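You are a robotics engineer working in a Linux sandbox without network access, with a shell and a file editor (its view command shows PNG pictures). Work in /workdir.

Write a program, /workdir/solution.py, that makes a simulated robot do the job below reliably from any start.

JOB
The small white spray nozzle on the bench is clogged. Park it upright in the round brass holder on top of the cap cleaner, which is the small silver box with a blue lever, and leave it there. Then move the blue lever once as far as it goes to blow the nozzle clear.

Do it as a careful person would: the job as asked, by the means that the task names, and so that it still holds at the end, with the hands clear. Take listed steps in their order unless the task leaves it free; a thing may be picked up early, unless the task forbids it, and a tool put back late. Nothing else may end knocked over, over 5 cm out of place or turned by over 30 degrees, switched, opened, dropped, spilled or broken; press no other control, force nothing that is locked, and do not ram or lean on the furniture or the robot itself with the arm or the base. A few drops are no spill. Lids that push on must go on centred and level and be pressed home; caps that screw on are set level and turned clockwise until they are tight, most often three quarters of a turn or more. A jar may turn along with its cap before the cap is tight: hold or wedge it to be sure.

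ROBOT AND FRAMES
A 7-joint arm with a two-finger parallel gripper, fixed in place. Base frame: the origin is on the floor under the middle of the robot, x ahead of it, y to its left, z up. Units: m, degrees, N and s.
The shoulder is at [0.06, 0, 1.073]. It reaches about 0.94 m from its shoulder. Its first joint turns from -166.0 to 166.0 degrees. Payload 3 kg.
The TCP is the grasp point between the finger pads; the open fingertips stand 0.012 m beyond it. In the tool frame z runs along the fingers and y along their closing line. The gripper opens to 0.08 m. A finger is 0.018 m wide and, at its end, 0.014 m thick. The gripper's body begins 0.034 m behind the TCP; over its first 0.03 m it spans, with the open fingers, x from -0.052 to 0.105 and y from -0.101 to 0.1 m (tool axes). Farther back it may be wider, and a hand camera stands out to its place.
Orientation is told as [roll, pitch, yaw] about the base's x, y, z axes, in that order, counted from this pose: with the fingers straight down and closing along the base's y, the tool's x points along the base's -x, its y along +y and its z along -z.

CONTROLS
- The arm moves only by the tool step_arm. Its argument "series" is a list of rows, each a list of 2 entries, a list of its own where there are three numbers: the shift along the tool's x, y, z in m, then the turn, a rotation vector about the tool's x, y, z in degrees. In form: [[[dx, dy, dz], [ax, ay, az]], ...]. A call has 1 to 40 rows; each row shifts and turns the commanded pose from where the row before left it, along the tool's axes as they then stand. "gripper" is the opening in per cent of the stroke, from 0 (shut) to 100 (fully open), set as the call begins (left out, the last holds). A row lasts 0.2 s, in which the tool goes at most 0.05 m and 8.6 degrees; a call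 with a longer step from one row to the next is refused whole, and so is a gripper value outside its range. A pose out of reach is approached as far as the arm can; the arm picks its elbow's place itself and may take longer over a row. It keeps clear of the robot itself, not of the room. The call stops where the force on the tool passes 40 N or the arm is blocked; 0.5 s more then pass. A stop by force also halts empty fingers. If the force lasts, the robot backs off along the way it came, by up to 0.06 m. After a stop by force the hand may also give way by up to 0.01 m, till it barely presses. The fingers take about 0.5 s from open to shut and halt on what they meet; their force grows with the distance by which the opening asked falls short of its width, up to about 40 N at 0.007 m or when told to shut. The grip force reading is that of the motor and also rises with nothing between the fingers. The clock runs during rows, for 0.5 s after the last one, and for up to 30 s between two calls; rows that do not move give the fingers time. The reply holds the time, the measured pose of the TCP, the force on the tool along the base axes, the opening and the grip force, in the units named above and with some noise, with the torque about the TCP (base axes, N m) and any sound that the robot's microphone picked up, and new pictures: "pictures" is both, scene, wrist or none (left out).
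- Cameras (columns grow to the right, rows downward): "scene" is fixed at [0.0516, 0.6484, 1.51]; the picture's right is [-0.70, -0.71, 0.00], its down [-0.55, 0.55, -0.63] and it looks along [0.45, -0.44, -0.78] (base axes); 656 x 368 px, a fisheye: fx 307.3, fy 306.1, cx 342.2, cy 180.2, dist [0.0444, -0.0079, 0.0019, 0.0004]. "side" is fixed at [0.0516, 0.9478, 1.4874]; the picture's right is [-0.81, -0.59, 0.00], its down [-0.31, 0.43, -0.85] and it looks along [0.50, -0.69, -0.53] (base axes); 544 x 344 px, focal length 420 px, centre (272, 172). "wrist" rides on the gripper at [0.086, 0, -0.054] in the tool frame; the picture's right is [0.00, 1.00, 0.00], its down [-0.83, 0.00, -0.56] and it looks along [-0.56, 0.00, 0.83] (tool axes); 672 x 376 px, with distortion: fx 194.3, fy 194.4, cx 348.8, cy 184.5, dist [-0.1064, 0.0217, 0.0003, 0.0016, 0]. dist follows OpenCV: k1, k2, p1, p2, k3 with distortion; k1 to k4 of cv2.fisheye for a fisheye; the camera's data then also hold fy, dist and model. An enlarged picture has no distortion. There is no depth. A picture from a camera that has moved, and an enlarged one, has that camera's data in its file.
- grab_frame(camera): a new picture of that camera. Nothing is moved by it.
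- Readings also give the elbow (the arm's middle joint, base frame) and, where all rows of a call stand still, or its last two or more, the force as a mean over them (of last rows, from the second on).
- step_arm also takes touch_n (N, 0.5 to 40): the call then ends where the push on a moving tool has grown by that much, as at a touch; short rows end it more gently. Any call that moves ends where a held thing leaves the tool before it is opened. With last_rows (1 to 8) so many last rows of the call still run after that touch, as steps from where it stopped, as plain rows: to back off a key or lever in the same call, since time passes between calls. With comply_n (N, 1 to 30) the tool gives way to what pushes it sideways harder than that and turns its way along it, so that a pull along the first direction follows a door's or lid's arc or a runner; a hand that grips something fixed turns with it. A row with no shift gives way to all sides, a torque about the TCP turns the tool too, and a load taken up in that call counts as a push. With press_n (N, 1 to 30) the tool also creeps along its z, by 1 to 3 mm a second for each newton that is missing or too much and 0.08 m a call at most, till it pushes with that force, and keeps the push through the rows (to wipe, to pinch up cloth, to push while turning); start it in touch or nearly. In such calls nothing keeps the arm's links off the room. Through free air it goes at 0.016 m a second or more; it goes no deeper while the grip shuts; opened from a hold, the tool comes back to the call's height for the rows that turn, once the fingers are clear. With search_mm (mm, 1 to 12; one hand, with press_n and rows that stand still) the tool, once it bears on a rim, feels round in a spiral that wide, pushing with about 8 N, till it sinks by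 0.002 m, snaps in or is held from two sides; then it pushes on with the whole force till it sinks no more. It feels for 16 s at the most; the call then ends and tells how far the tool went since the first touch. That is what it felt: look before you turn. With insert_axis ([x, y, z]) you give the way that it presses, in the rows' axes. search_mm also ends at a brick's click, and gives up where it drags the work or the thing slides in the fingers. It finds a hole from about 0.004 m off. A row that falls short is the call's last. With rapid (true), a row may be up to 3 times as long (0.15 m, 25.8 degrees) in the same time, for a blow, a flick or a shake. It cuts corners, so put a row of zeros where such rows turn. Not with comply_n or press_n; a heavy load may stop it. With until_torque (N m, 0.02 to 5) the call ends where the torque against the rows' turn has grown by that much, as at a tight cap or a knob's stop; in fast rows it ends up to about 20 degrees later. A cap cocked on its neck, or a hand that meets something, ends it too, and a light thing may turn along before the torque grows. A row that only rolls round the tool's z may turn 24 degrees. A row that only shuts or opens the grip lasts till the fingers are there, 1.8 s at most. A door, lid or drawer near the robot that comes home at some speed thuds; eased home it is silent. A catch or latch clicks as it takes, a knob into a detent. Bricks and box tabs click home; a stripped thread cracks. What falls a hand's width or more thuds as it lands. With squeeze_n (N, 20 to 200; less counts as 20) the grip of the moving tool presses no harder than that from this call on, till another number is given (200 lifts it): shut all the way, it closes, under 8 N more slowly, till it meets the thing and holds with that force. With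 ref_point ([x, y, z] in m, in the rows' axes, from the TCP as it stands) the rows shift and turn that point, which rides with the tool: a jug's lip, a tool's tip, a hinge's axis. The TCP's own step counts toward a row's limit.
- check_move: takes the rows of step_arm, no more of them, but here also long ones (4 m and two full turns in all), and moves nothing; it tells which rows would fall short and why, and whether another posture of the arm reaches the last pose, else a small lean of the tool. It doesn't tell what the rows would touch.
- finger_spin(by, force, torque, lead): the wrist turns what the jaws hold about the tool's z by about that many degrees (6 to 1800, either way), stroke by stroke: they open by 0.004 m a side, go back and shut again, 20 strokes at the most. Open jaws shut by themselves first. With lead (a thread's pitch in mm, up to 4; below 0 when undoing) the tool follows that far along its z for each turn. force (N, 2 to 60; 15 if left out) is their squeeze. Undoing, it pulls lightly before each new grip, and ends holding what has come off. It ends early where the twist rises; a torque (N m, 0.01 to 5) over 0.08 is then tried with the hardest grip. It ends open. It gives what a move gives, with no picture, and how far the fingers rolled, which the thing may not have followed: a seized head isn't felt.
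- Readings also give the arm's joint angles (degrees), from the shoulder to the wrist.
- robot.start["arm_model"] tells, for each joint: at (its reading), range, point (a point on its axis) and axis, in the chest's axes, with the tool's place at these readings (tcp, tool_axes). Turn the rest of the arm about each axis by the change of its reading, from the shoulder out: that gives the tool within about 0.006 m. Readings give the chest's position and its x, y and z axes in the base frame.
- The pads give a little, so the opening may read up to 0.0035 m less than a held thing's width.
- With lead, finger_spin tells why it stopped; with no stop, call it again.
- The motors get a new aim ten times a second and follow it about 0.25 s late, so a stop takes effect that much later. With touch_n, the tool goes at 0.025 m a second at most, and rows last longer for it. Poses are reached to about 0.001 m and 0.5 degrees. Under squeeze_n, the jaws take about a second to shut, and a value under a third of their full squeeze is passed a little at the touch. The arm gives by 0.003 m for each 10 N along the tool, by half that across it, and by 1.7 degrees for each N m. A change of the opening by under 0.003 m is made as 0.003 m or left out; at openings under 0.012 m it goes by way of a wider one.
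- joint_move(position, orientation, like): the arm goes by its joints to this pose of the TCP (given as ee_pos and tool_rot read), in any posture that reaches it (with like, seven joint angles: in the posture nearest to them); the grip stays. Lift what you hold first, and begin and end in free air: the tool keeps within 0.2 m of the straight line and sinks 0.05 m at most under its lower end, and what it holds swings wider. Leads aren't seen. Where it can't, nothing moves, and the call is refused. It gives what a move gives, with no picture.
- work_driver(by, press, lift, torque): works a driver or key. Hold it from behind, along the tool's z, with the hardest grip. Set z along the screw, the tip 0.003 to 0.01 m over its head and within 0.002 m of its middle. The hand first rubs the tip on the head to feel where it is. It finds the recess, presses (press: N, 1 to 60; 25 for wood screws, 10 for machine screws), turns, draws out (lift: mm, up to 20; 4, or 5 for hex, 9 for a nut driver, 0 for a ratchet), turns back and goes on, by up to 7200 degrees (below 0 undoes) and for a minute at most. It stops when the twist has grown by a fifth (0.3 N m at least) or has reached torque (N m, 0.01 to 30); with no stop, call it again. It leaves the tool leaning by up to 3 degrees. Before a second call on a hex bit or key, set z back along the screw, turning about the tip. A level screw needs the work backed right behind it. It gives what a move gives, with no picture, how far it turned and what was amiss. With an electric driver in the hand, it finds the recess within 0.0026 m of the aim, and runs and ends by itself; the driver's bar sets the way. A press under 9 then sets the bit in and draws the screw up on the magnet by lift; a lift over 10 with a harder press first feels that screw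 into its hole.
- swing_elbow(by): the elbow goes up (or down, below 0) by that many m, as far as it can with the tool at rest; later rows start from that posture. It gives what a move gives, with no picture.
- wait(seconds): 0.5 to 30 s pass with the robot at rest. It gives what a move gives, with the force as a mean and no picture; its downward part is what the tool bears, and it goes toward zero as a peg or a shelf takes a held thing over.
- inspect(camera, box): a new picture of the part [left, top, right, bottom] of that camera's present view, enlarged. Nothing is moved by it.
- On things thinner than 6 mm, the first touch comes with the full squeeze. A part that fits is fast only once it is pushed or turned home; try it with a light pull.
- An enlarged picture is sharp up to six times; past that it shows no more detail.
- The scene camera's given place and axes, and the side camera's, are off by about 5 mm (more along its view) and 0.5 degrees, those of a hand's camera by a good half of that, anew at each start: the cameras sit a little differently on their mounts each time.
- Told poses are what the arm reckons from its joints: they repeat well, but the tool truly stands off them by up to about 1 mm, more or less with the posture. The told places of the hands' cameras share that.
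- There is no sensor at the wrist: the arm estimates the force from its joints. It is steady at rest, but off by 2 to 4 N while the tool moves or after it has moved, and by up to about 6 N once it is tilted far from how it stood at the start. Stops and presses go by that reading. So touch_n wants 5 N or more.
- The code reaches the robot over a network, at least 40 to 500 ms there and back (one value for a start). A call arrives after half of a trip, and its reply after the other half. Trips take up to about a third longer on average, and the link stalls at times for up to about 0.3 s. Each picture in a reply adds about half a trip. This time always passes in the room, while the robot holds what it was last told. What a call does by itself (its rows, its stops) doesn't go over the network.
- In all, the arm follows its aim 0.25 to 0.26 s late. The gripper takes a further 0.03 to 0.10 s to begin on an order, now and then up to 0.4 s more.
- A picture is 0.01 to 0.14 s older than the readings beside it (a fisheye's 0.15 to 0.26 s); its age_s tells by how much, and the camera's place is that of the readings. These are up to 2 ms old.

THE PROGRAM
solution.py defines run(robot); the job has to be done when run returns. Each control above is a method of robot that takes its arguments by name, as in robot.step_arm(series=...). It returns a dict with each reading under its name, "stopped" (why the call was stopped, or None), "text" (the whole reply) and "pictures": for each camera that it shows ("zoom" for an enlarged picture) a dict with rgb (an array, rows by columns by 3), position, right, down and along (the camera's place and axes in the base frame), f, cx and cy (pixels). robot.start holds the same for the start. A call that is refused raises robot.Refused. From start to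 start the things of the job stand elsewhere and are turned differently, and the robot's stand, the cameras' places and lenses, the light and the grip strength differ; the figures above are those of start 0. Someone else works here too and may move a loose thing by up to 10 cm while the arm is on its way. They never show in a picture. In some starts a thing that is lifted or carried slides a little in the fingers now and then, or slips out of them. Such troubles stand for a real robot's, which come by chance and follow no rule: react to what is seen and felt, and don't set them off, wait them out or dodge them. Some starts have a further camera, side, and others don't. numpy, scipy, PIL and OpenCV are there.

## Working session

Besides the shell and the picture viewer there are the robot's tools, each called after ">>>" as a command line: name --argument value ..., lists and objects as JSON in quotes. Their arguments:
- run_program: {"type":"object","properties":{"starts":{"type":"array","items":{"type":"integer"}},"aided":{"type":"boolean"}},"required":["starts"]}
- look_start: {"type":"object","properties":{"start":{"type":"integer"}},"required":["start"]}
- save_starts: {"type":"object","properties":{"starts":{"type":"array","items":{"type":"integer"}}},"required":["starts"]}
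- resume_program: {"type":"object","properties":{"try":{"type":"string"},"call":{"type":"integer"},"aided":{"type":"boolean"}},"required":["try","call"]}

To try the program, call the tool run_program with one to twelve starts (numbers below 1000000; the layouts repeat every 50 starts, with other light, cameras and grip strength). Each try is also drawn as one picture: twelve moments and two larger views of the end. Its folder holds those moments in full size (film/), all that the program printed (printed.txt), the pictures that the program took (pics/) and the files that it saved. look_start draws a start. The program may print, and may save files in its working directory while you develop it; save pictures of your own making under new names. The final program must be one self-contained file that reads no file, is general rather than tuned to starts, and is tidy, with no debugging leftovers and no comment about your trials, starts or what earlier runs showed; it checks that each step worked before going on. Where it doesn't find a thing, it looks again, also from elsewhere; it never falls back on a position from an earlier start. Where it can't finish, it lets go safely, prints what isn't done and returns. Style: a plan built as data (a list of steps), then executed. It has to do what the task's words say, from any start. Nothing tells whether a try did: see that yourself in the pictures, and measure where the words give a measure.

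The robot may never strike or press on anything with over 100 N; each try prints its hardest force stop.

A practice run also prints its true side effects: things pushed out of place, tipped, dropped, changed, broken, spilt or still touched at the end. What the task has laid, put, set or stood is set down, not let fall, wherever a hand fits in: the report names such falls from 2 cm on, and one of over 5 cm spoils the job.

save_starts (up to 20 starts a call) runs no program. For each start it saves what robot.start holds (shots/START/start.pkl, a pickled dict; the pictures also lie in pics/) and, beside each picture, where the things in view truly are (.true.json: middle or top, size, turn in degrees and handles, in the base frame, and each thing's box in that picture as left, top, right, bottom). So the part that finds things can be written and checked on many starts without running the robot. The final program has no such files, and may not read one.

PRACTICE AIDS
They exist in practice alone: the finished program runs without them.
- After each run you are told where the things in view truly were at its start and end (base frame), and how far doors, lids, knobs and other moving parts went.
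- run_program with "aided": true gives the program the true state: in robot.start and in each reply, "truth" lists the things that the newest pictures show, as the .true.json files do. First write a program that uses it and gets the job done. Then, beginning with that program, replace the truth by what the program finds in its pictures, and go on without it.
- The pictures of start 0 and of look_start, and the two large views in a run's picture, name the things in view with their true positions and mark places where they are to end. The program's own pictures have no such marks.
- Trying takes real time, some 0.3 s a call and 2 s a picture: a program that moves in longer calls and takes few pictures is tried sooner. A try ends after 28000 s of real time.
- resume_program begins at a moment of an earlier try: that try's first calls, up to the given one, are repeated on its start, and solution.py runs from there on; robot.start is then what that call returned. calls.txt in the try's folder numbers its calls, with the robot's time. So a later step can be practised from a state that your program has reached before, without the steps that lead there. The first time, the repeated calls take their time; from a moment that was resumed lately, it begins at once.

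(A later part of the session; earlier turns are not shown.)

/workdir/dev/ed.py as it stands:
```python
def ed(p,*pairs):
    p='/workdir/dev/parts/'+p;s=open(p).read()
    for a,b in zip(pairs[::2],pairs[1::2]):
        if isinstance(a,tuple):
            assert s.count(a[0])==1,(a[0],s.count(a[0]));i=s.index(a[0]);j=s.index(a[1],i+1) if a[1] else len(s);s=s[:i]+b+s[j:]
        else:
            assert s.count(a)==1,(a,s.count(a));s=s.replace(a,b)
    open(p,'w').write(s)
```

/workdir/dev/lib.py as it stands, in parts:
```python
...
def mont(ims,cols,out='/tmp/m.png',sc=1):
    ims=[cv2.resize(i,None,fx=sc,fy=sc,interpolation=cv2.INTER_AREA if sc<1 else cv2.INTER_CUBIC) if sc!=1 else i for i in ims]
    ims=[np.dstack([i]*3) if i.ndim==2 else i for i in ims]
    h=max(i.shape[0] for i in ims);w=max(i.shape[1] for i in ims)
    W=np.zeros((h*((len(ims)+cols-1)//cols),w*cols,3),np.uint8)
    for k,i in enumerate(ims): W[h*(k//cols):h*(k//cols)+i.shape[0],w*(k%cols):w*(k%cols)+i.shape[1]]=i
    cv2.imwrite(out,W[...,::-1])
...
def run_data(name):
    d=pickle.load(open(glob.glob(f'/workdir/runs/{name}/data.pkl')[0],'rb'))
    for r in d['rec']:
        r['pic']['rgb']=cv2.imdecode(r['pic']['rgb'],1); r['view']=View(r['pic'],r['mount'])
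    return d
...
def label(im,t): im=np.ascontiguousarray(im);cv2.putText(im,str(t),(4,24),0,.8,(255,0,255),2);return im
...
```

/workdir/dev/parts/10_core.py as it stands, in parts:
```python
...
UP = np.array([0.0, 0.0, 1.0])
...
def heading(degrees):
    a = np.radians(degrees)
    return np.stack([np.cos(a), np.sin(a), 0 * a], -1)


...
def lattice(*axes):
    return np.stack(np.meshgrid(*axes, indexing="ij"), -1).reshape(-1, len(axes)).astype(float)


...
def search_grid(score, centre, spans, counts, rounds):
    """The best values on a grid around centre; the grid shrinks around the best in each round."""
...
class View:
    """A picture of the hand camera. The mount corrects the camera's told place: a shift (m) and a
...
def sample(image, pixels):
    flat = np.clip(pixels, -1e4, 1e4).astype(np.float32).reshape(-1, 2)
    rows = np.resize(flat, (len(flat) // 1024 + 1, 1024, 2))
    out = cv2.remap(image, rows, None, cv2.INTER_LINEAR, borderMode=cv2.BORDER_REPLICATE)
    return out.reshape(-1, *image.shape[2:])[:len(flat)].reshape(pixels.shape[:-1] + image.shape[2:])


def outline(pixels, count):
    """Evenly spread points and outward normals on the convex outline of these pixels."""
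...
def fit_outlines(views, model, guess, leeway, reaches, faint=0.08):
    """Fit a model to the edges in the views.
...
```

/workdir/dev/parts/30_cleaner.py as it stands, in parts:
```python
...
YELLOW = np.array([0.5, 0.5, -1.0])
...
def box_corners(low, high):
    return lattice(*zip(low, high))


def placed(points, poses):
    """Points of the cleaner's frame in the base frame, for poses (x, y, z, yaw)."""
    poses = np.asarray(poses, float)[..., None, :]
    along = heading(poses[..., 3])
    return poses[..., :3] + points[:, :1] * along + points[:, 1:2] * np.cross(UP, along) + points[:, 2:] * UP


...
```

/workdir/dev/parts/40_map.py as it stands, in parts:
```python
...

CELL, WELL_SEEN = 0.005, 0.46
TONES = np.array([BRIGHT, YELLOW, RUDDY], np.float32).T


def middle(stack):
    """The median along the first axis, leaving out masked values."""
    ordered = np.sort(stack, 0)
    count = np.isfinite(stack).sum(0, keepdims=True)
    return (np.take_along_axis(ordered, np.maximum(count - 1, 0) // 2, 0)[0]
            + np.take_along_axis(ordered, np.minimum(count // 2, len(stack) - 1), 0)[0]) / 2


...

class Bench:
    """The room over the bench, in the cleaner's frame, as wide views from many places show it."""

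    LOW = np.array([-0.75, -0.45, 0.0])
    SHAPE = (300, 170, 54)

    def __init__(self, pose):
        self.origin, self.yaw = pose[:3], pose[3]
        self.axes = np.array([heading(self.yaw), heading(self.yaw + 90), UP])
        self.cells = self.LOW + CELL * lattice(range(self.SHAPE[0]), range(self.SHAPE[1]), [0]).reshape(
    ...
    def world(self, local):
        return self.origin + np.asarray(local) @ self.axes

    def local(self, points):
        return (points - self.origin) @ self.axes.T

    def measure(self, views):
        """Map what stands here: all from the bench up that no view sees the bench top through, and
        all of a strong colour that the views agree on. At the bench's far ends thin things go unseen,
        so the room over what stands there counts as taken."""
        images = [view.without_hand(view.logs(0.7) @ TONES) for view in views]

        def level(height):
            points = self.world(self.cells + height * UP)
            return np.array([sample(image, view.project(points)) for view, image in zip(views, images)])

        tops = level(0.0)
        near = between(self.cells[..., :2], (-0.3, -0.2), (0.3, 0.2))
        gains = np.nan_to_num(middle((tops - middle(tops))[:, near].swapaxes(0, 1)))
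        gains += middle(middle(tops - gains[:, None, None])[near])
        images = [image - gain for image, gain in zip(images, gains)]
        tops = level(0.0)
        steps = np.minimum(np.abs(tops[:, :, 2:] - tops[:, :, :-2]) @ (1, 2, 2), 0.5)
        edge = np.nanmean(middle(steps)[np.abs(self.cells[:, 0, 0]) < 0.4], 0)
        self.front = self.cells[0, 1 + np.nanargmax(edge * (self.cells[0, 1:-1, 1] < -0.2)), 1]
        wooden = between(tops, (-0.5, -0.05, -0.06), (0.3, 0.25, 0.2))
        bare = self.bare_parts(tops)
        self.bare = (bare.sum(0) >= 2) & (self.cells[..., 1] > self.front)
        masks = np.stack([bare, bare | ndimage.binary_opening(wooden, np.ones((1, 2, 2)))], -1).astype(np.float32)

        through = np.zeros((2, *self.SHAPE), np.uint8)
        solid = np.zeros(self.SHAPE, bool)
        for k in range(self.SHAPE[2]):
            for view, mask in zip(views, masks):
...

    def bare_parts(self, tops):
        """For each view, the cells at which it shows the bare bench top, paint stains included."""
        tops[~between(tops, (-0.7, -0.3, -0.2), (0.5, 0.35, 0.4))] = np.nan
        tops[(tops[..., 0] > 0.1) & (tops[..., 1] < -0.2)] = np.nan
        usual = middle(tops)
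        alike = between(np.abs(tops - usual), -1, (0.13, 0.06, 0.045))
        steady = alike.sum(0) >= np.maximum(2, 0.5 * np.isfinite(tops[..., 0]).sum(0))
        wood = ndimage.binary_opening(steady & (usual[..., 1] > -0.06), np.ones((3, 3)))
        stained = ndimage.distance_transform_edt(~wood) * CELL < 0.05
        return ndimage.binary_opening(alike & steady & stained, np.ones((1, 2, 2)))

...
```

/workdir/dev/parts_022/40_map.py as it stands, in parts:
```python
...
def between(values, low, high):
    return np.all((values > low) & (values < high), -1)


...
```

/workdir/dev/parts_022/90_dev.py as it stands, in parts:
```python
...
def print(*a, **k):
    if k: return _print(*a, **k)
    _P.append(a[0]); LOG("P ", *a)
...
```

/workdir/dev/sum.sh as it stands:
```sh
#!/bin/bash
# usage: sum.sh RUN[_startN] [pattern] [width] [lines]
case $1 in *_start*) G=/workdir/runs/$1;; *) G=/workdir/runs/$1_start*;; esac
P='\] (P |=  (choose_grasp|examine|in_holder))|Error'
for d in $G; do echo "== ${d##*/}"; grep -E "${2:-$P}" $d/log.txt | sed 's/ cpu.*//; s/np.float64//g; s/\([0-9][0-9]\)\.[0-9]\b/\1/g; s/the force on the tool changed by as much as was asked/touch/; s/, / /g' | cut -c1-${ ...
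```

>>> run_program --starts '[153,167,170,180]' --aided true

```text
start 153: the program ran to its end; ended at 1215 s after 773 calls; force stops 0; side effects: clogged cap tipped; cap dish was pushed out of place; picture: runs/024_start153/film.png
truly, at the start (base frame, m): clogged nozzle middle [0.329, 0.329, 0.887], turned -107.0 degrees; cap cleaner spigot top [0.332, 0.502, 0.944], turned -135.0 degrees; cap cleaner air lever middle [0.377, 0.467, 0.977], turned to -0.0 degrees (shut 0.0, open 35.0); ink bottle cap middle [0.064, 0.544, 1.021], turned -45.0 degrees; ink bottle cap middle [0.007, 0.601, 1.021], turned -45.0 degrees; ink bottle middle [0.064, 0.544, 0.947], turned -45.0 degrees; ink bottle middle [0.007, 0.601, 0.947], turned -45.0 degrees; stirring stick middle [-0.138, 0.739, 0.988], turned -45.0 degrees; stirring stick middle [-0.103, 0.774, 0.988], turned -45.0 degrees; ink mixer cup middle [0.191, 0.7, 0.975], slid to -0.0 (shut 0.0, open 0.005); black tint pump middle [0.092, 0.905, 1.224], slid to -0.0 (shut 0.0, open 0.013); ink mixer switch middle [0.107, 0.659, 0.906], turned to -0.0 degrees (shut 0.0, open 50.0)
truly, at the end (base frame, m): clogged nozzle middle [0.31, 0.309, 0.891], turned 13.0 degrees; cap cleaner spigot top [0.332, 0.502, 0.944], turned -135.0 degrees; cap cleaner air lever middle [0.377, 0.467, 0.977], turned to -0.0 degrees (shut 0.0, open 35.0); ink bottle cap middle [0.064, 0.544, 1.021], turned -45.0 degrees; clogged caps dish middle [0.281, 0.295, 0.888], turned -81.0 degrees; ink bottle middle [0.064, 0.544, 0.947], turned -45.0 degrees; ink bottle cap middle [0.007, 0.601, 1.021], turned -45.0 degrees; ink mixer cup middle [0.191, 0.7, 0.975], slid to -0.0 (shut 0.0, open 0.005); ink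 bottle middle [0.007, 0.601, 0.947], turned -45.0 degrees; ink mixer switch middle [0.107, 0.659, 0.906], turned to -0.0 degrees (shut 0.0, open 50.0)
truly, parts that move: cap cleaner air lever turns from 0 (shut) to 35 (open) degrees: -0 at the start, -0 to -0 on the way, -0 at the end; ink mixer cup slides from 0 (shut) to 5 (open) mm: -0 at the start, -0 to -0 on the way, -0 at the end; black tint pump slides from 0 (shut) to 13 (open) mm: -0 at the start, -0 to -0 on the way, -0 at the end; ink mixer switch turns from 0 (shut) to 50 (open) degrees: -0 at the start, -0 to -0 on the way, -0 at the end; compressor switch turns from 0 (shut) to 50 (open) degrees: -0 at the start, -0 to -0 on the way, -0 at the end; compressor drain valve turns from 0 (shut) to 90 (open) degrees: 0 at the start, 0 to 0 on the way, 0 at the end; blue tint pump slides from 0 (shut) to 13 (open) mm: -0 at the start, -0 to -0 on the way, -0 at the end; yellow tint pump slides from 0 (shut) to 13 (open) mm: -0 at the start, -0 to -0 on the way, -0 at the end
1215.2 8 e holder; take the hand clear.

start 167: the program ran to its end; ended at 1509 s after 798 calls; force stops 0; side effects: clogged cap tipped; cap dish was pushed out of place; clogged cap was dropped, not set down; cap dish was dropped, not set down; picture: runs/024_start167/film.png
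truly, at the start (base frame, m): clogged nozzle middle [0.325, -0.31, 0.887], turned -11.0 degrees; cap cleaner spigot top [0.537, -0.368, 0.944], turned 135.0 degrees; cap cleaner air lever middle [0.503, -0.412, 0.977], turned to -0.0 degrees (shut 0.0, open 35.0); clogged caps dish middle [0.202, -0.506, 0.888], turned -135.0 degrees
truly, at the end (base frame, m): clogged nozzle middle [0.028, -0.232, 0.053], turned 62.0 degrees; cap cleaner spigot top [0.537, -0.368, 0.944], turned 135.0 degrees; cap cleaner air lever middle [0.503, -0.412, 0.977], turned to -0.0 degrees (shut 0.0, open 35.0); ink bottle cap middle [0.58, -0.099, 1.021], turned -135.0 degrees; ink bottle middle [0.58, -0.099, 0.947], turned -135.0 degrees; ink bottle cap middle [0.636, -0.042, 1.021], turned -135.0 degrees; clogged caps dish middle [0.414, -0.439, 0.891], turned -9.0 degrees; ink mixer cup middle [0.735, -0.226, 0.975], slid to -0.0 (shut 0.0, open 0.005); ink bottle middle [0.636, -0.042, 0.947], turned -135.0 degrees; ink mixer switch middle [0.694, -0.142, 0.906], turned to -0.0 degrees (shut 0.0, open 50.0)
truly, parts that move: cap cleaner air lever turns from 0 (shut) to 35 (open) degrees: -0 at the start, -0 to -0 on the way, -0 at the end; ink mixer cup slides from 0 (shut) to 5 (open) mm: -0 at the start, -0 to -0 on the way, -0 at the end; ink mixer switch turns from 0 (shut) to 50 (open) degrees: -0 at the start, -0 to -0 on the way, -0 at the end; compressor switch turns from 0 (shut) to 50 (open) degrees: -0 at the start, -0 to -0 on the way, -0 at the end; compressor drain valve turns from 0 (shut) to 90 (open) degrees: 0 at the start, 0 to 0 on the way, 0 at the end; black tint pump slides from 0 (shut) to 13 (open) mm: -0 at the start, -0 to -0 on the way, -0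 at the end; blue tint pump slides from 0 (shut) to 13 (open) mm: -0 at the start, -0 to -0 on the way, -0 at the end; yellow tint pump slides from 0 (shut) to 13 (open) mm: -0 at the start, -0 to -0 on the way, -0 at the end
1509.2 10 e holder; take the hand clear.

start 170: the program ran to its end; ended at 529 s after 330 calls; force stops 0; side effects: clogged cap tipped; cap dish was pushed out of place; picture: runs/024_start170/film.png
truly, at the start (base frame, m): clogged nozzle middle [0.587, 0.126, 0.887], turned -109.0 degrees; cap cleaner spigot top [0.69, 0.12, 0.944], turned 180.0 degrees; cap cleaner air lever middle [0.697, 0.064, 0.977], turned to -0.0 degrees (shut 0.0, open 35.0); ink bottle cap middle [0.53, 0.34, 1.021], turned -90.0 degrees; clogged caps dish middle [0.55, -0.027, 0.888], turned -90.0 degrees; ink bottle middle [0.53, 0.34, 0.947], turned -90.0 degrees; ink bottle cap middle [0.53, 0.42, 1.021], turned -90.0 degrees
truly, at the end (base frame, m): clogged nozzle middle [0.551, 0.122, 0.891], turned -115.0 degrees; cap cleaner spigot top [0.69, 0.12, 0.944], turned 180.0 degrees; cap cleaner air lever middle [0.697, 0.064, 0.977], turned to -0.0 degrees (shut 0.0, open 35.0); ink bottle cap middle [0.53, 0.34, 1.021], turned -90.0 degrees; clogged caps dish middle [0.491, 0.111, 0.888], turned 161.0 degrees; ink bottle middle [0.53, 0.34, 0.947], turned -90.0 degrees; ink bottle cap middle [0.53, 0.42, 1.021], turned -90.0 degrees; ink mixer cup middle [0.73, 0.36, 0.975], slid to -0.0 (shut 0.0, open 0.005); ink bottle middle [0.53, 0.42, 0.947], turned -90.0 degrees; ink mixer switch middle [0.642, 0.39, 0.906], turned to -0.0 degrees (shut 0.0, open 50.0)
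truly, parts that move: cap cleaner air lever turns from 0 (shut) to 35 (open) degrees: -0 at the start, -0 to -0 on the way, -0 at the end; ink mixer cup slides from 0 (shut) to 5 (open) mm: -0 at the start, -0 to -0 on the way, -0 at the end; ink mixer switch turns from 0 (shut) to 50 (open) degrees: -0 at the start, -0 to -0 on the way, -0 at the end; compressor switch turns from 0 (shut) to 50 (open) degrees: -0 at the start, -0 to -0 on the way, -0 at the end; compressor drain valve turns from 0 (shut) to 90 (open) degrees: 0 at the start, 0 to 0 on the way, 0 at the end; black tint pump slides from 0 (shut) to 13 (open) mm: -0 at the start, -0 to -0 on the way, -0 at the end; blue tint pump slides from 0 (shut) to 13 (open) mm: -0 at the start, -0 to -0 on the way, -0 at the end; yellow tint pump slides from 0 (shut) to 13 (open) mm: -0 at the start, -0 to -0 on the way, -0 at the end
528.9 13 e holder; take the hand clear.

start 180: the program ran to its end; ended at 646 s after 355 calls; force stops 0; side effects: cap dish was pushed out of place; picture: runs/024_start180/film.png
truly, at the start (base frame, m): clogged nozzle middle [0.4, 0.401, 0.887], turned 68.0 degrees; cap cleaner spigot top [0.438, 0.537, 0.944], turned -135.0 degrees; cap cleaner air lever middle [0.483, 0.503, 0.977], turned to -0.0 degrees (shut 0.0, open 35.0); ink bottle cap middle [0.17, 0.58, 1.021], turned -45.0 degrees; ink bottle middle [0.17, 0.58, 0.947], turned -45.0 degrees; ink bottle cap middle [0.113, 0.636, 1.021], turned -45.0 degrees; clogged caps dish middle [0.439, 0.255, 0.888], turned -45.0 degrees; ink mixer cup middle [0.297, 0.735, 0.975], slid to -0.0 (shut 0.0, open 0.005); ink bottle middle [0.113, 0.636, 0.947], turned -45.0 degrees
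truly, at the end (base frame, m): clogged nozzle middle [0.387, 0.381, 0.891], turned -33.0 degrees; cap cleaner spigot top [0.438, 0.537, 0.944], turned -135.0 degrees; cap cleaner air lever middle [0.483, 0.503, 0.977], turned to -0.0 degrees (shut 0.0, open 35.0); ink bottle cap middle [0.17, 0.58, 1.021], turned -45.0 degrees; clogged caps dish middle [0.363, 0.35, 0.888], turned 179.0 degrees; ink bottle middle [0.17, 0.58, 0.947], turned -45.0 degrees; ink bottle cap middle [0.113, 0.636, 1.021], turned -45.0 degrees; ink mixer cup middle [0.297, 0.735, 0.975], slid to -0.0 (shut 0.0, open 0.005); ink bottle middle [0.113, 0.636, 0.947], turned -45.0 degrees; ink mixer switch middle [0.213, 0.694, 0.906], turned to -0.0 degrees (shut 0.0, open 50.0)
truly, parts that move: cap cleaner air lever turns from 0 (shut) to 35 (open) degrees: -0 at the start, -0 to -0 on the way, -0 at the end; ink mixer cup slides from 0 (shut) to 5 (open) mm: -0 at the start, -0 to -0 on the way, -0 at the end; ink mixer switch turns from 0 (shut) to 50 (open) degrees: -0 at the start, -0 to -0 on the way, -0 at the end; compressor switch turns from 0 (shut) to 50 (open) degrees: -0 at the start, -0 to -0 on the way, -0 at the end; compressor drain valve turns from 0 (shut) to 90 (open) degrees: 0 at the start, 0 to 0 on the way, 0 at the end; black tint pump slides from 0 (shut) to 13 (open) mm: -0 at the start, -0 to -0 on the way, -0 at the end; blue tint pump slides from 0 (shut) to 13 (open) mm: -0 at the start, -0 to -0 on the way, -0 at the end; yellow tint pump slides from 0 (shut) to 13 (open) mm: -0 at the start, -0 to -0 on the way, -0 at the end
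646.3 16 e holder; take the hand clear.
```

```bash
cd /workdir; dev/sum.sh 024_start180 '\] (P |=  (choose_grasp|examine|in_holder|check_place))|Error' 190 24; dev/sum.sh 024_start170 '\] (P |=  (choose_grasp|examine|in_holder|check_place))|Error' 190 18
```

```text
== 024_start180
[  79] =  examine ([70 -123 11] ([70 -123 7.3] [0.0 -0.0 1.0]))
[  79] =  choose_grasp (([70 -123 20] 46 35) 0 'gap' 26 'room' 25 0.02)
[  86] P  Could not pick up the nozzle: the nozzle is no longer where it was.
[  94] =  examine ([70 -123 7.3] None)
[ 123] =  examine ([53 -198 11] ([53 -197 7.4] [-0.0 -0.0 1.0]))
[ 123] =  choose_grasp (([53 -197 20] 46 35) 0 'gap' 26 'room' 67 0.02)
[ 128] =  check_place ([0.6 0.2 0.2] 'err[1.0 0.6 1.0]t0')
[ 140] P dish {'name': 'clogged caps dish' 'centre': [0.439 0.255 0.888] 'size': [0.13 0.09 0.016] 'yaw': -45 'tilt': 0 'foot_top_z': [0.88 0.896]}
[ 150] P  Could not park the nozzle in the holder: the nozzle slipped out of the fingers.
[ 185] =  examine ([188 -213 7.5] ([172 -219 10] [-0.81 0.59 -0.0]))
[ 185] =  examine ([194 -213 7.5] ([172 -219 10] [-0.81 0.59 -0.0]))
[ 185] =  choose_grasp (([169 -219 19] 9 47) 1 'gap' 26 'room' 18 0.57)
[ 192] =  check_place ([1.0 0.5 0.0] 'err[1.6 0.6 0.1]t90')
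[ 197] P  Could not stand the nozzle where it can be taken: the hand met something on its way down.
[ 204] =  examine ([172 -219 10] ([171 -218 10] [-0.72 0.69 0.03]))
[ 204] =  choose_grasp (([168 -205 19] 2 40) 1 'gap' 54 'room' 21 0.77)
[ 213] =  check_place ([0.3 -0.6 -0.1] 'err[0.9 0.2 -0.0]t90')
[ 220] P  Could not stand the nozzle where it can be taken: the hand met something on its way down.
[ 230] =  examine ([171 -218 10] ([172 -219 10] [-0.68 0.73 0.0]))
[ 230] =  choose_grasp (([166 -204 19] 358 35) 1 'gap' 54 'room' 18 0.99)
[ 239] =  check_place ([0.0 0.0 0.0] 'err[0.7 0.6 -0.1]t90')
[ 242] P  Could not stand the nozzle where it can be taken: the hand met something on its way down.
[ 252] =  examine ([172 -219 10] ([172 -219 11] [-0.73 0.69 0.03]))
[ 252] =  choose_grasp (([167 -246 20] 2 47) 1 'gap' 80 'room' 16 1.05)
== 024_start170
[  68] =  examine ([-7.8 -103 11] ([-5.9 -102 7.9] [-0.0 0.0 1.0]))
[  68] =  choose_grasp (([-5.9 -102 20] 45 35) 0 'gap' 26 'room' 33 0.01)
[  75] =  check_place ([0.3 -0.4 -0.3] 'err[-0.7 -0.6 0.7]t0')
[  82] P dish {'name': 'clogged caps dish' 'centre': [0.55 -0.027 0.888] 'size': [0.13 0.09 0.016] 'yaw': -90 'tilt': 0 'foot_top_z': [0.88 0.896]}
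[  88] P  Could not park the nozzle in the holder: the nozzle slipped out of the fingers.
[  98] =  examine ([157 -146 7.5] None)
[ 131] =  examine ([99 -163 11] None)
[ 131] =  examine ([95 -158 11] None)
[ 144] =  examine ([16 51 11] None)
[ 155] =  examine ([35 84 11] None)
[ 211] =  examine ([97 -157 11] ([96 -157 11] [-0.08 1.0 0.03]))
[ 211] =  choose_grasp (([94 -171 20] 4 47) 1 'gap' 54 'room' 17 0.81)
[ 219] =  check_place ([0.2 -0.6 -0.3] 'err[-1.2 -0.7 0.0]t90')
[ 263] =  examine ([-3.0 -140 11] ([-1.6 -141 9.7] [0.9 -0.43 0.04]))
[ 263] =  examine ([-5.4 -141 11] ([-1.6 -141 9.7] [0.9 -0.43 0.04]))
[ 263] =  choose_grasp (([-0.3 -138 18] 64 18) 2 'gap' 26 'room' 35 0.73)
[ 271] P  Could not stand the nozzle where it can be taken: the nozzle is no longer where it was.
[ 278] =  examine ([-1.6 -141 9.7] ([-1.8 -142 11] [0.9 -0.43 -0.01]))
```

```bash
cd /workdir; cat > /tmp/a.py <<'E'
import sys; sys.path.insert(0,'/workdir/dev')
from lib import *
ims=[]
for n,t in (('024_start180',6),('024_start170',4),('024_start153',2),('024_start167',2)):
    d=run_data(n)
    R=[(i,r) for i,r in enumerate(d['rec']) if r['tag']=='examine' and r['truth']['centre'][2]>.889]
    ims+=[label(r['view'].rgb,f'{n[-3:]} {i}') for i,r in R[:6:2]]
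mont(ims,3,sc=0.62)
E
python3 /tmp/a.py; dev/sum.sh 024_start153 '\] (P |=  (choose_grasp|examine|in_holder|check_place))|Error' 190 12;  dev/sum.sh 024_start167 '\] (P |=  (choose_grasp|examine|in_holder|check_place))|Error' 190 12
```

```text
== 024_start153
[  67] =  examine ([120 -125 11] ([121 -123 7.7] [0.0 -0.0 1.0]))
[  67] =  choose_grasp (([121 -123 20] 46 35) 0 'gap' 26 'room' 26 0.02)
[  71] =  check_place ([0.5 -0.1 0.1] 'err[0.0 -0.2 1.0]t0')
[  79] P dish {'name': 'clogged caps dish' 'centre': [0.439 0.197 0.888] 'size': [0.13 0.09 0.016] 'yaw': -45 'tilt': 0 'foot_top_z': [0.88 0.896]}
[  85] P  Could not park the nozzle in the holder: the nozzle slipped out of the fingers.
[  94] =  examine ([258 -115 7.5] None)
[ 120] =  examine ([474 86 11] None)
[ 120] =  examine ([496 86 11] None)
[ 128] =  examine ([275 -129 11] ([277 -127 11] [-0.44 0.9 -0.01]))
[ 128] =  choose_grasp (([274 -112 20] 350 40) 1 'gap' 54 'room' 17 1.08)
[ 135] =  check_place ([0.0 0.0 0.0] 'err[-0.2 -0.6 0.9]t90')
[ 170] =  examine ([125 -146 13] None)
== 024_start167
[  78] =  examine ([113 -188 11] ([113 -189 7.5] [-0.0 -0.0 1.0]))
[  78] =  choose_grasp (([113 -189 20] 41 35) 0 'gap' 26 'room' 67 0.02)
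[  84] P  Could not pick up the nozzle: the nozzle is no longer where it was.
[  90] =  examine ([113 -189 7.5] None)
[ 115] =  examine ([200 -172 11] ([200 -172 7.9] [-0.0 -0.0 1.0]))
[ 115] =  choose_grasp (([200 -172 20] 36 35) 0 'gap' 26 'room' 68 0.03)
[ 120] =  check_place ([-0.1 -0.2 0.1] 'err[0.2 0.2 0.8]t0')
[ 130] P dish {'name': 'clogged caps dish' 'centre': [0.202 -0.506 0.888] 'size': [0.13 0.09 0.016] 'yaw': -135 'tilt': 0 'foot_top_z': [0.88 0.896]}
[ 139] P  Could not park the nozzle in the holder: the nozzle slipped out of the fingers.
[ 161] =  examine ([302 -119 7.5] ([292 -134 11] [-0.0 -0.0 1.0]))
[ 161] =  choose_grasp (([302 -145 23] 56 10) 1 'gap' 54 'room' -4.7 5.58)
[ 193] =  choose_grasp (([282 -124 24] 31 40) 0 'gap' 54 'room' 10 0.74)
```

View /tmp/m.png

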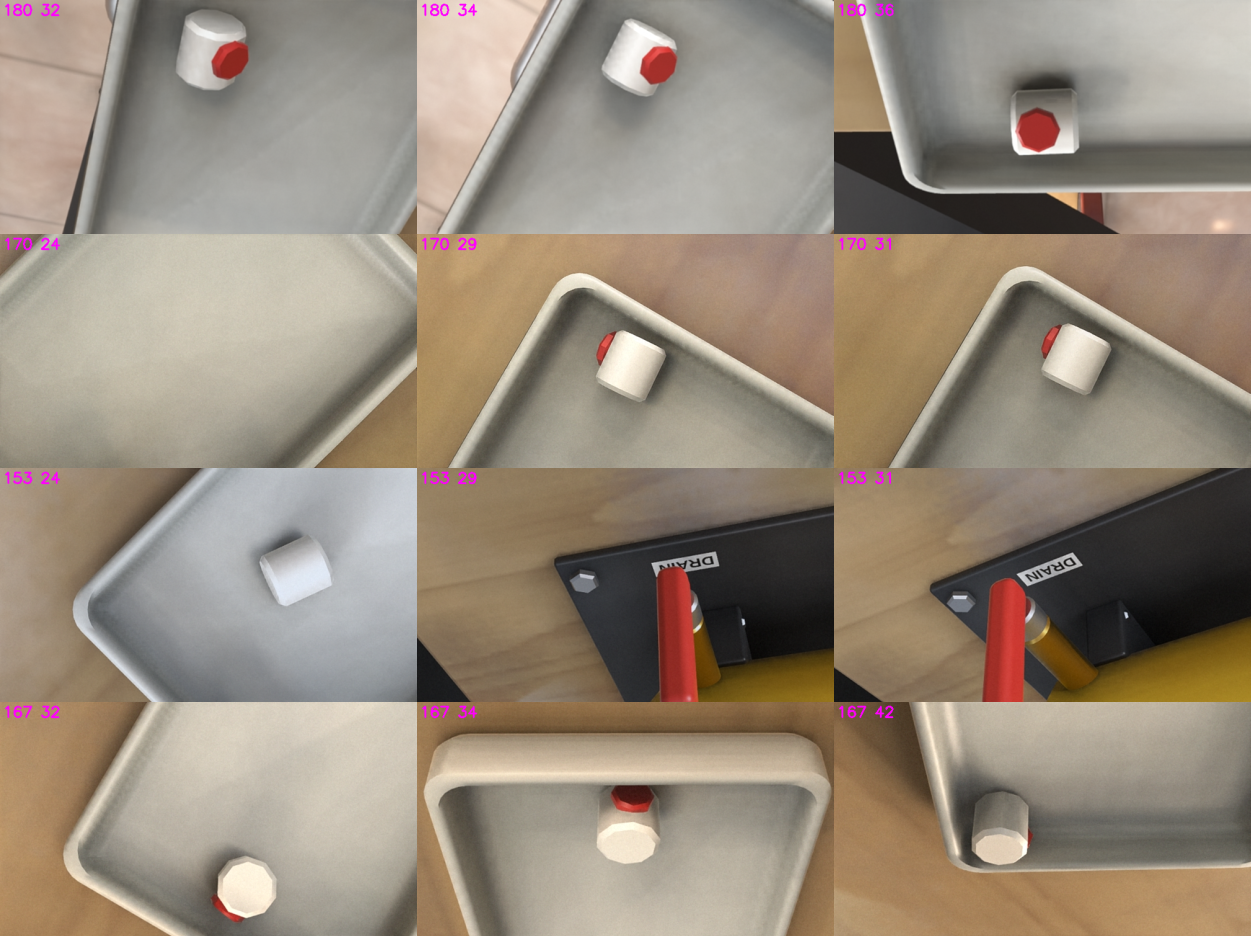

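```bash
cd /workdir/dev; python3 - <<'E'
from ed import ed
ed('40_map.py','''class Bench:
''','''def dish_distance(points):
    """Distances from points of the dish's frame to its wall."""
    beyond = np.abs(points[..., :2]) - DISH[1][:2] + DISH_WALL
    across = np.abs(np.linalg.norm(np.maximum(beyond, 0), axis=-1) + np.minimum(beyond.max(-1), 0))
    return np.hypot(across, np.maximum(points[..., 2] - DISH[1][2] + DISH_WALL, 0)) - DISH_WALL - DISH_MARGIN


class Bench:
''','''CELL, WELL_SEEN = 0.005, 0.46
''','''CELL, WELL_SEEN = 0.005, 0.46
DISH, DISH_WALL, DISH_MARGIN = ((-0.065, -0.045, 0.0), (0.065, 0.045, 0.016)), 0.002, 0.002
''','''    def bare_parts(self, tops):''','''    def find_dish(self, views, pale):
        """The pose of the shallow dish, from a map of how pale the bench top is, or None."""
        inside = lattice(np.linspace(-0.052, 0.052, 5), (-0.032, 0, 0.032), (0,))
        outside = outline(box_corners((-0.078, -0.058), (0.078, 0.058)), 24)[0]
        probes = np.vstack([inside, np.pad(outside, ((0, 0), (0, 1)))])

        def score(poses):
            tones = sample(pale, (placed(probes, np.insert(poses, 2, 0, 1)) - self.LOW)[..., 1::-1] / CELL)
            return np.quantile(tones[:, :len(inside)], 0.2, 1) - np.quantile(tones[:, len(inside):], 0.7, 1)

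        (x, y, turn), _ = search_grid(score, (0, -0.05, 0), (0.45, 0.2, 90), (91, 41, 13), 1)
        pose, shares = fit_outlines(views, lambda pose, _: [(placed(box_corners(*DISH), pose), -YELLOW, 48)],
                                    np.r_[self.world((x, y, 0)), self.yaw + turn], (0.02, 0.02, 0.001, 10),
                                    (0.012, 0.008, 0.005, 0.003, 0.002))
        return pose, np.median(shares), _

    def bare_parts(self, tops):''','''        tops = level(0.0)
        steps =''','''        tops = level(0.0)
        self.dish = self.find_dish(views, np.nan_to_num(np.clip(middle(tops) @ (0.3, -1, 0), -9, 9), nan=-1).astype(np.float32))
        if getattr(self, "only", 0): return
        steps =''')
E
cat > t_dish.py <<'E'
import sys,os; sys.path.insert(0,'/workdir/dev')
from lib import *
k=int(sys.argv[1]); B0=None
for dd in sorted(glob.glob('/workdir/runs/02[012]_start*'))[k::2]:
    name=os.path.basename(dd); d=run_data(name)
    R=[r for r in d['rec'] if r['tag']=='survey' and r['pic'].get('dist') is not None][:9]
    mount=[r for r in d['rec'] if r['tag']=='measure_holder'][0]['mount']
    views=[View(r['pic'],mount) for r in R]
    B0=B0 or Bench(d['cleaner']); B=B0; c=d['cleaner']; B.origin,B.yaw=c[:3],c[3]; B.axes=np.array([heading(B.yaw),heading(B.yaw+90),UP]); B.only=1
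    t=time.time(); B.measure(views); p,s,sc=B.dish; T=d['truth']['clogged caps dish']
    print(name[9:],np.round(B.local(np.array(T['centre']))[:2]*1e3).astype(int),np.round((p[:2]-T['centre'][:2])*1e3,1),round((p[3]-T['yaw']+90)%180-90,1),round(s,2),round(sc,2),'%.1f'%(time.time()-t),flush=True)
E
export OMP_NUM_THREADS=1 OPENBLAS_NUM_THREADS=1; (python3 t_dish.py 0 & python3 t_dish.py 1; wait) 2>&1 | sort | paste - - | column -t -s$'\t'
```

```text
bash: column: command not found
```

```bash
cd /workdir/dev; export OMP_NUM_THREADS=1 OPENBLAS_NUM_THREADS=1; (python3 t_dish.py 0 & python3 t_dish.py 1; wait) 2>&1 | sort | tr -s ' ' | paste - - 
```

```text
100 [ 365 -137] [-2.3 -6.3] 13.5 0.25 0.34 0.9	101 [ 279 -138] [7. 1.9] 16.5 0.21 0.31 0.8
102 [ 202 -186] [-1.5 0.3] -0.3 0.71 0.24 0.9	103 [ 295 -136] [1.1 1.1] -1.3 0.92 0.33 0.7
104 [ 202 -103] [ 0.5 -0.1] -1.2 0.85 0.22 0.7	105 [ 307 -137] [ 3.3 -6. ] 13.1 0.23 0.32 0.8
106 [ 203 -171] [-1.9 -0.8] -0.8 0.68 0.34 0.6	107 [ 116 -141] [0.5 1.7] -0.6 0.74 0.19 0.6
108 [ 333 -138] [-0.4 0.8] -0.4 0.88 0.34 0.6	109 [ 124 -139] [-0.1 1.2] -0.7 0.71 0.2 0.6
110 [ 233 -137] [-0.6 -5.1] 15.2 0.23 0.31 0.7	112 [ 253 -137] [-2.7 -7.8] 13.7 0.27 0.33 0.7
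113 [ 154 -138] [-1. -0.8] -0.4 0.84 0.28 0.6	114 [ 112 -138] [200.3 350.8] -14.1 0.24 0.21 0.9
115 [ 267 -140] [0.6 0.2] -0.1 0.83 0.35 0.7	116 [ 232 -140] [-1.5 -0.8] 0.2 0.91 0.34 0.7
117 [ 337 -135] [-3. -5.2] 13.8 0.25 0.32 0.7	118 [ 202 -168] [-1.8 0. ] -0.5 0.9 0.34 0.6
120 [ 149 -137] [-1.3 -0.4] -0.8 0.82 0.25 0.7	121 [ 260 -137] [-0.2 -0.4] -0.6 0.92 0.33 0.6
123 [ 302 -137] [ 4.3 -1.3] 13.8 0.27 0.35 0.7	124 [ 388 -139] [-0.7 -0.1] -0.0 0.85 0.36 0.7
125 [ 329 -133] [ -2.9 -10.1] 13.1 0.25 0.35 0.7	127 [ 366 -135] [-2.4 -5.4] 13.6 0.25 0.34 0.8
128 [201 -57] [ 444.8 -116.4] -16.7 0.21 0.27 0.7	129 [ 159 -138] [-0.4 -0.2] -0.9 0.88 0.26 0.7
130 [ 202 -199] [-135. 496.2] -30.4 0.23 0.18 0.9	131 [ 369 -141] [-0.3 0.3] 0.2 0.92 0.36 0.7
132 [ 200 -188] [-0.6 -0.3] 0.1 0.62 0.27 0.6	133 [ 158 -138] [-0.2 0.5] -1.1 0.83 0.26 0.6
134 [ 376 -134] [-3.6 -5.9] 13.6 0.25 0.35 0.8	135 [ 264 -137] [ 0.6 -0. ] -1.0 0.9 0.31 0.6
136 [ 145 -139] [-0.7 -0.2] -0.3 0.79 0.24 0.7	137 [ 293 -136] [-1.1 -0.5] -0.7 0.9 0.32 0.7
138 [ 250 -138] [ 0.5 -0.2] -0.6 0.91 0.33 0.6	139 [ 105 -138] [-0.4 1.1] -0.7 0.66 0.21 0.8
```

```bash
cd /workdir/dev; python3 - <<'E'
from ed import ed
ed('40_map.py',('    def find_dish','    def bare_parts'),'''    def find_dish(self, views, tones):
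        """The pose of the shallow pale dish, or None; tones is a map of the colours just over the bench top."""
        pale = np.nan_to_num(tones @ (0.3, -1, 0), nan=-1, posinf=-1, neginf=-1).astype(np.float32)
        edge, out = (np.pad(part, ((0, 0), (0, 1))) for part in outline(box_corners(*DISH)[:, :2], 22))
        probes = np.vstack([edge - 0.007 * out, edge + 0.009 * out])

        def score(poses):
            inside, outside = np.split(sample(pale, (placed(probes, poses) - self.LOW)[..., 1::-1] / CELL), 2, 1)
            return np.tanh((inside - outside) / 0.1).mean(1)

        poses = lattice(np.arange(-0.45, 0.45, 0.01), np.arange(self.front, 0.15, 0.01), (0,), range(0, 180, 10))
        fits = []
        for guess in poses[np.argsort(-score(poses))[:4]]:
            pose, shares = fit_outlines(views, lambda pose, _: [(placed(box_corners(*DISH), pose), -YELLOW, 48)],
                                        np.r_[self.world(guess[:3]), self.yaw + guess[3]], (0.02, 0.02, 0.001, 10),
                                        (0.012, 0.008, 0.005, 0.003, 0.002))
            fits.append((np.median(shares), pose))
        share, pose = max(fits, key=lambda fit: fit[0])
        return pose, share, score(poses).max()

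''',('        self.dish = self.find_dish','        steps ='),'','''        wooden = between(''','''        self.dish = self.find_dish(views, middle(level(0.01)))
        if getattr(self, "only", 0): return
        wooden = between(''')
E
export OMP_NUM_THREADS=1 OPENBLAS_NUM_THREADS=1; (python3 t_dish.py 0 & python3 t_dish.py 1; wait) 2>&1 | sort | tr -s ' ' | paste - - 
```

```text
100 [ 365 -137] [0.4 0.2] -0.6 0.94 0.94 1.8	101 [ 279 -138] [-0.2 0.1] -0.5 0.94 0.99 2.0
102 [ 202 -186] [-1.6 0.2] -0.4 0.72 0.89 1.9	103 [ 295 -136] [1. 1.1] -1.2 0.92 0.97 1.9
104 [ 202 -103] [ 0.4 -0.1] -1.1 0.85 0.94 1.8	105 [ 307 -137] [-0.1 1.2] -0.9 0.91 0.98 1.8
106 [ 203 -171] [-1.6 -0.8] -0.8 0.71 0.94 2.1	107 [ 116 -141] [0.6 1.7] -0.7 0.75 0.94 1.9
108 [ 333 -138] [-0.8 0.8] -0.4 0.9 0.99 1.8	109 [ 124 -139] [-0.1 1.1] -0.8 0.71 0.96 1.9
110 [ 233 -137] [ 0.3 -0.4] -0.9 0.89 0.96 1.7	112 [ 253 -137] [-0.2 -0.1] -0.8 0.94 0.97 1.5
113 [ 154 -138] [-0.9 -0.7] -0.4 0.84 0.97 1.8	114 [ 112 -138] [-0.7 0.5] -1.0 0.75 0.96 1.8
115 [ 267 -140] [0.5 0.3] -0.1 0.85 0.98 2.1	116 [ 232 -140] [-1.5 -0.8] 0.2 0.91 0.96 2.1
117 [ 337 -135] [-0.9 0.8] -0.8 0.94 0.97 1.6	118 [ 202 -168] [-1.4 0.1] -0.5 0.92 0.97 1.6
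120 [ 149 -137] [-1.2 0.6] -0.9 0.84 0.98 1.9	121 [ 260 -137] [-0.1 -0.4] -0.6 0.94 0.98 2.4
123 [ 302 -137] [ 0.1 -0.3] -0.7 0.92 0.98 2.0	124 [ 388 -139] [-1.1 -0. ] 0.0 0.88 0.99 1.9
125 [ 329 -133] [-0.4 -1.8] -1.1 0.9 0.96 1.9	127 [ 366 -135] [0.5 1.4] -0.9 0.92 0.93 1.8
128 [201 -57] [-0.5 -1.1] -1.0 0.85 0.93 1.7	129 [ 159 -138] [-0.5 -0.1] -0.9 0.88 0.98 2.2
130 [ 202 -199] [-113.5 500.6] 0.4 0.46 0.8 2.1	131 [ 369 -141] [-0.7 0.5] 0.2 0.92 0.99 1.7
132 [ 200 -188] [-0.8 -0.3] 0.1 0.62 0.87 1.8	133 [ 158 -138] [-0.2 0.5] -1.1 0.83 0.97 2.5
134 [ 376 -134] [-0.1 0.3] -0.9 0.9 0.93 2.0	135 [ 264 -137] [ 0.6 -0. ] -0.9 0.94 0.96 2.1
136 [ 145 -139] [-0.6 -0.4] -0.3 0.77 0.96 1.7	137 [ 293 -136] [-1.2 -0.3] -0.6 0.9 0.98 1.9
138 [ 250 -138] [ 0.5 -0.1] -0.6 0.93 0.98 1.8	139 [ 105 -138] [-0.5 1. ] -0.7 0.67 0.92 1.9
```

```bash
cd /workdir/dev; python3 - <<'E'
from ed import ed
ed('40_map.py','''        for guess in poses[np.argsort(-score(poses))[:4]]:
''','''        for guess in (part[np.argmax(score(part))] for part in np.array_split(poses, 6)):
''')
E
export OMP_NUM_THREADS=1 OPENBLAS_NUM_THREADS=1; (python3 t_dish.py 0 & python3 t_dish.py 1; wait) 2>&1 | sort | tr -s ' ' | awk '{print}' | python3 -c "
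import sys,re
for l in sys.stdin:
    n=[float(x) for x in re.findall(r'-?\d+\.?\d*',l)]
    if max(abs(n[3]),abs(n[4]))>1.7 or n[6]<.7: print(l.strip())"
```

```text
116 [ 232 -140] [-179.8 479.2] 1.3 0.4 0.96 2.7
125 [ 329 -133] [-0.4 -1.8] -1.1 0.9 0.96 2.5
130 [ 202 -199] [-0. -2.9] 8.6 0.37 0.8 2.9
132 [ 200 -188] [-0.8 -0.3] 0.1 0.62 0.87 2.6
135 [ 264 -137] [ 1.9 -2.5] 8.5 0.39 0.96 2.4
139 [ 105 -138] [-0.7 0.9] -0.7 0.67 0.92 2.6
```

```bash
cd /workdir/dev; python3 - <<'E'
from ed import ed
ed('40_map.py',('    def find_dish','    def bare_parts'),'''    def find_dish(self, views, tones):
        """The pose of the shallow pale dish, or None; tones is a map of the colours just over the bench top."""
        pale = np.nan_to_num(tones @ (0.3, -1, 0), nan=-1, posinf=-1, neginf=-1).astype(np.float32)
        edge, out = (np.pad(part, ((0, 0), (0, 1))) for part in outline(box_corners(*DISH)[:, :2], 22))
        probes = np.vstack([edge + step * out for step in (-0.003, -0.009, 0.003, 0.009)])

        def score(poses):
            inside, outside = np.split(sample(pale, (placed(probes, poses) - self.LOW)[..., 1::-1] / CELL), 2, 1)
            return np.tanh((inside - outside) / 0.15).mean(1)

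        def fit(part):
            guess, _ = search_grid(score, part[np.argmax(score(part))], (0.012, 0.012, 0, 12), (7, 7, 2, 7), 2)
            pose, shares = fit_outlines(views, lambda pose, _: [(placed(box_corners(*DISH), pose), -YELLOW, 48)],
                                        np.r_[self.world(guess[:3]), self.yaw + guess[3]], (0.02, 0.02, 0.001, 10),
                                        (0.008, 0.005, 0.003, 0.002))
            return pose, np.median(shares)

        poses = lattice(np.arange(-0.45, 0.45, 0.01), np.arange(self.front, 0.15, 0.01), (0,), range(0, 180, 10))
        pose, share = max(map(fit, np.array_split(poses, 5)), key=lambda found: found[1])
        return pose, share, 0

''')
E
export OMP_NUM_THREADS=1 OPENBLAS_NUM_THREADS=1; (python3 t_dish.py 0 & python3 t_dish.py 1; wait) 2>&1 | sort | tr -s ' ' | awk '{print}' | python3 -c "
import sys,re
for l in sys.stdin:
    n=[float(x) for x in re.findall(r'-?\d+\.?\d*',l)]
    if max(abs(n[3]),abs(n[4]))>1.7 or n[6]<.7: print(l.strip())"
```

```text
102 [ 202 -186] [-1.6 -0.1] 1.3 0.69 0 2.0
106 [ 203 -171] [-2.2 -0.5] 0.9 0.55 0 1.5
107 [ 116 -141] [0.7 1.8] 1.7 0.7 0 1.9
109 [ 124 -139] [-0.2 1.1] 1.5 0.67 0 2.1
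118 [ 202 -168] [-1.8 -0.9] 3.5 0.71 0 1.9
125 [ 329 -133] [-0.6 -2.1] 1.2 0.9 0 1.8
130 [ 202 -199] [-1. -0.9] 3.8 0.57 0 1.9
132 [ 200 -188] [-1.3 -0.8] 1.8 0.66 0 1.8
139 [ 105 -138] [-0.6 1.2] 1.6 0.61 0 1.8
```

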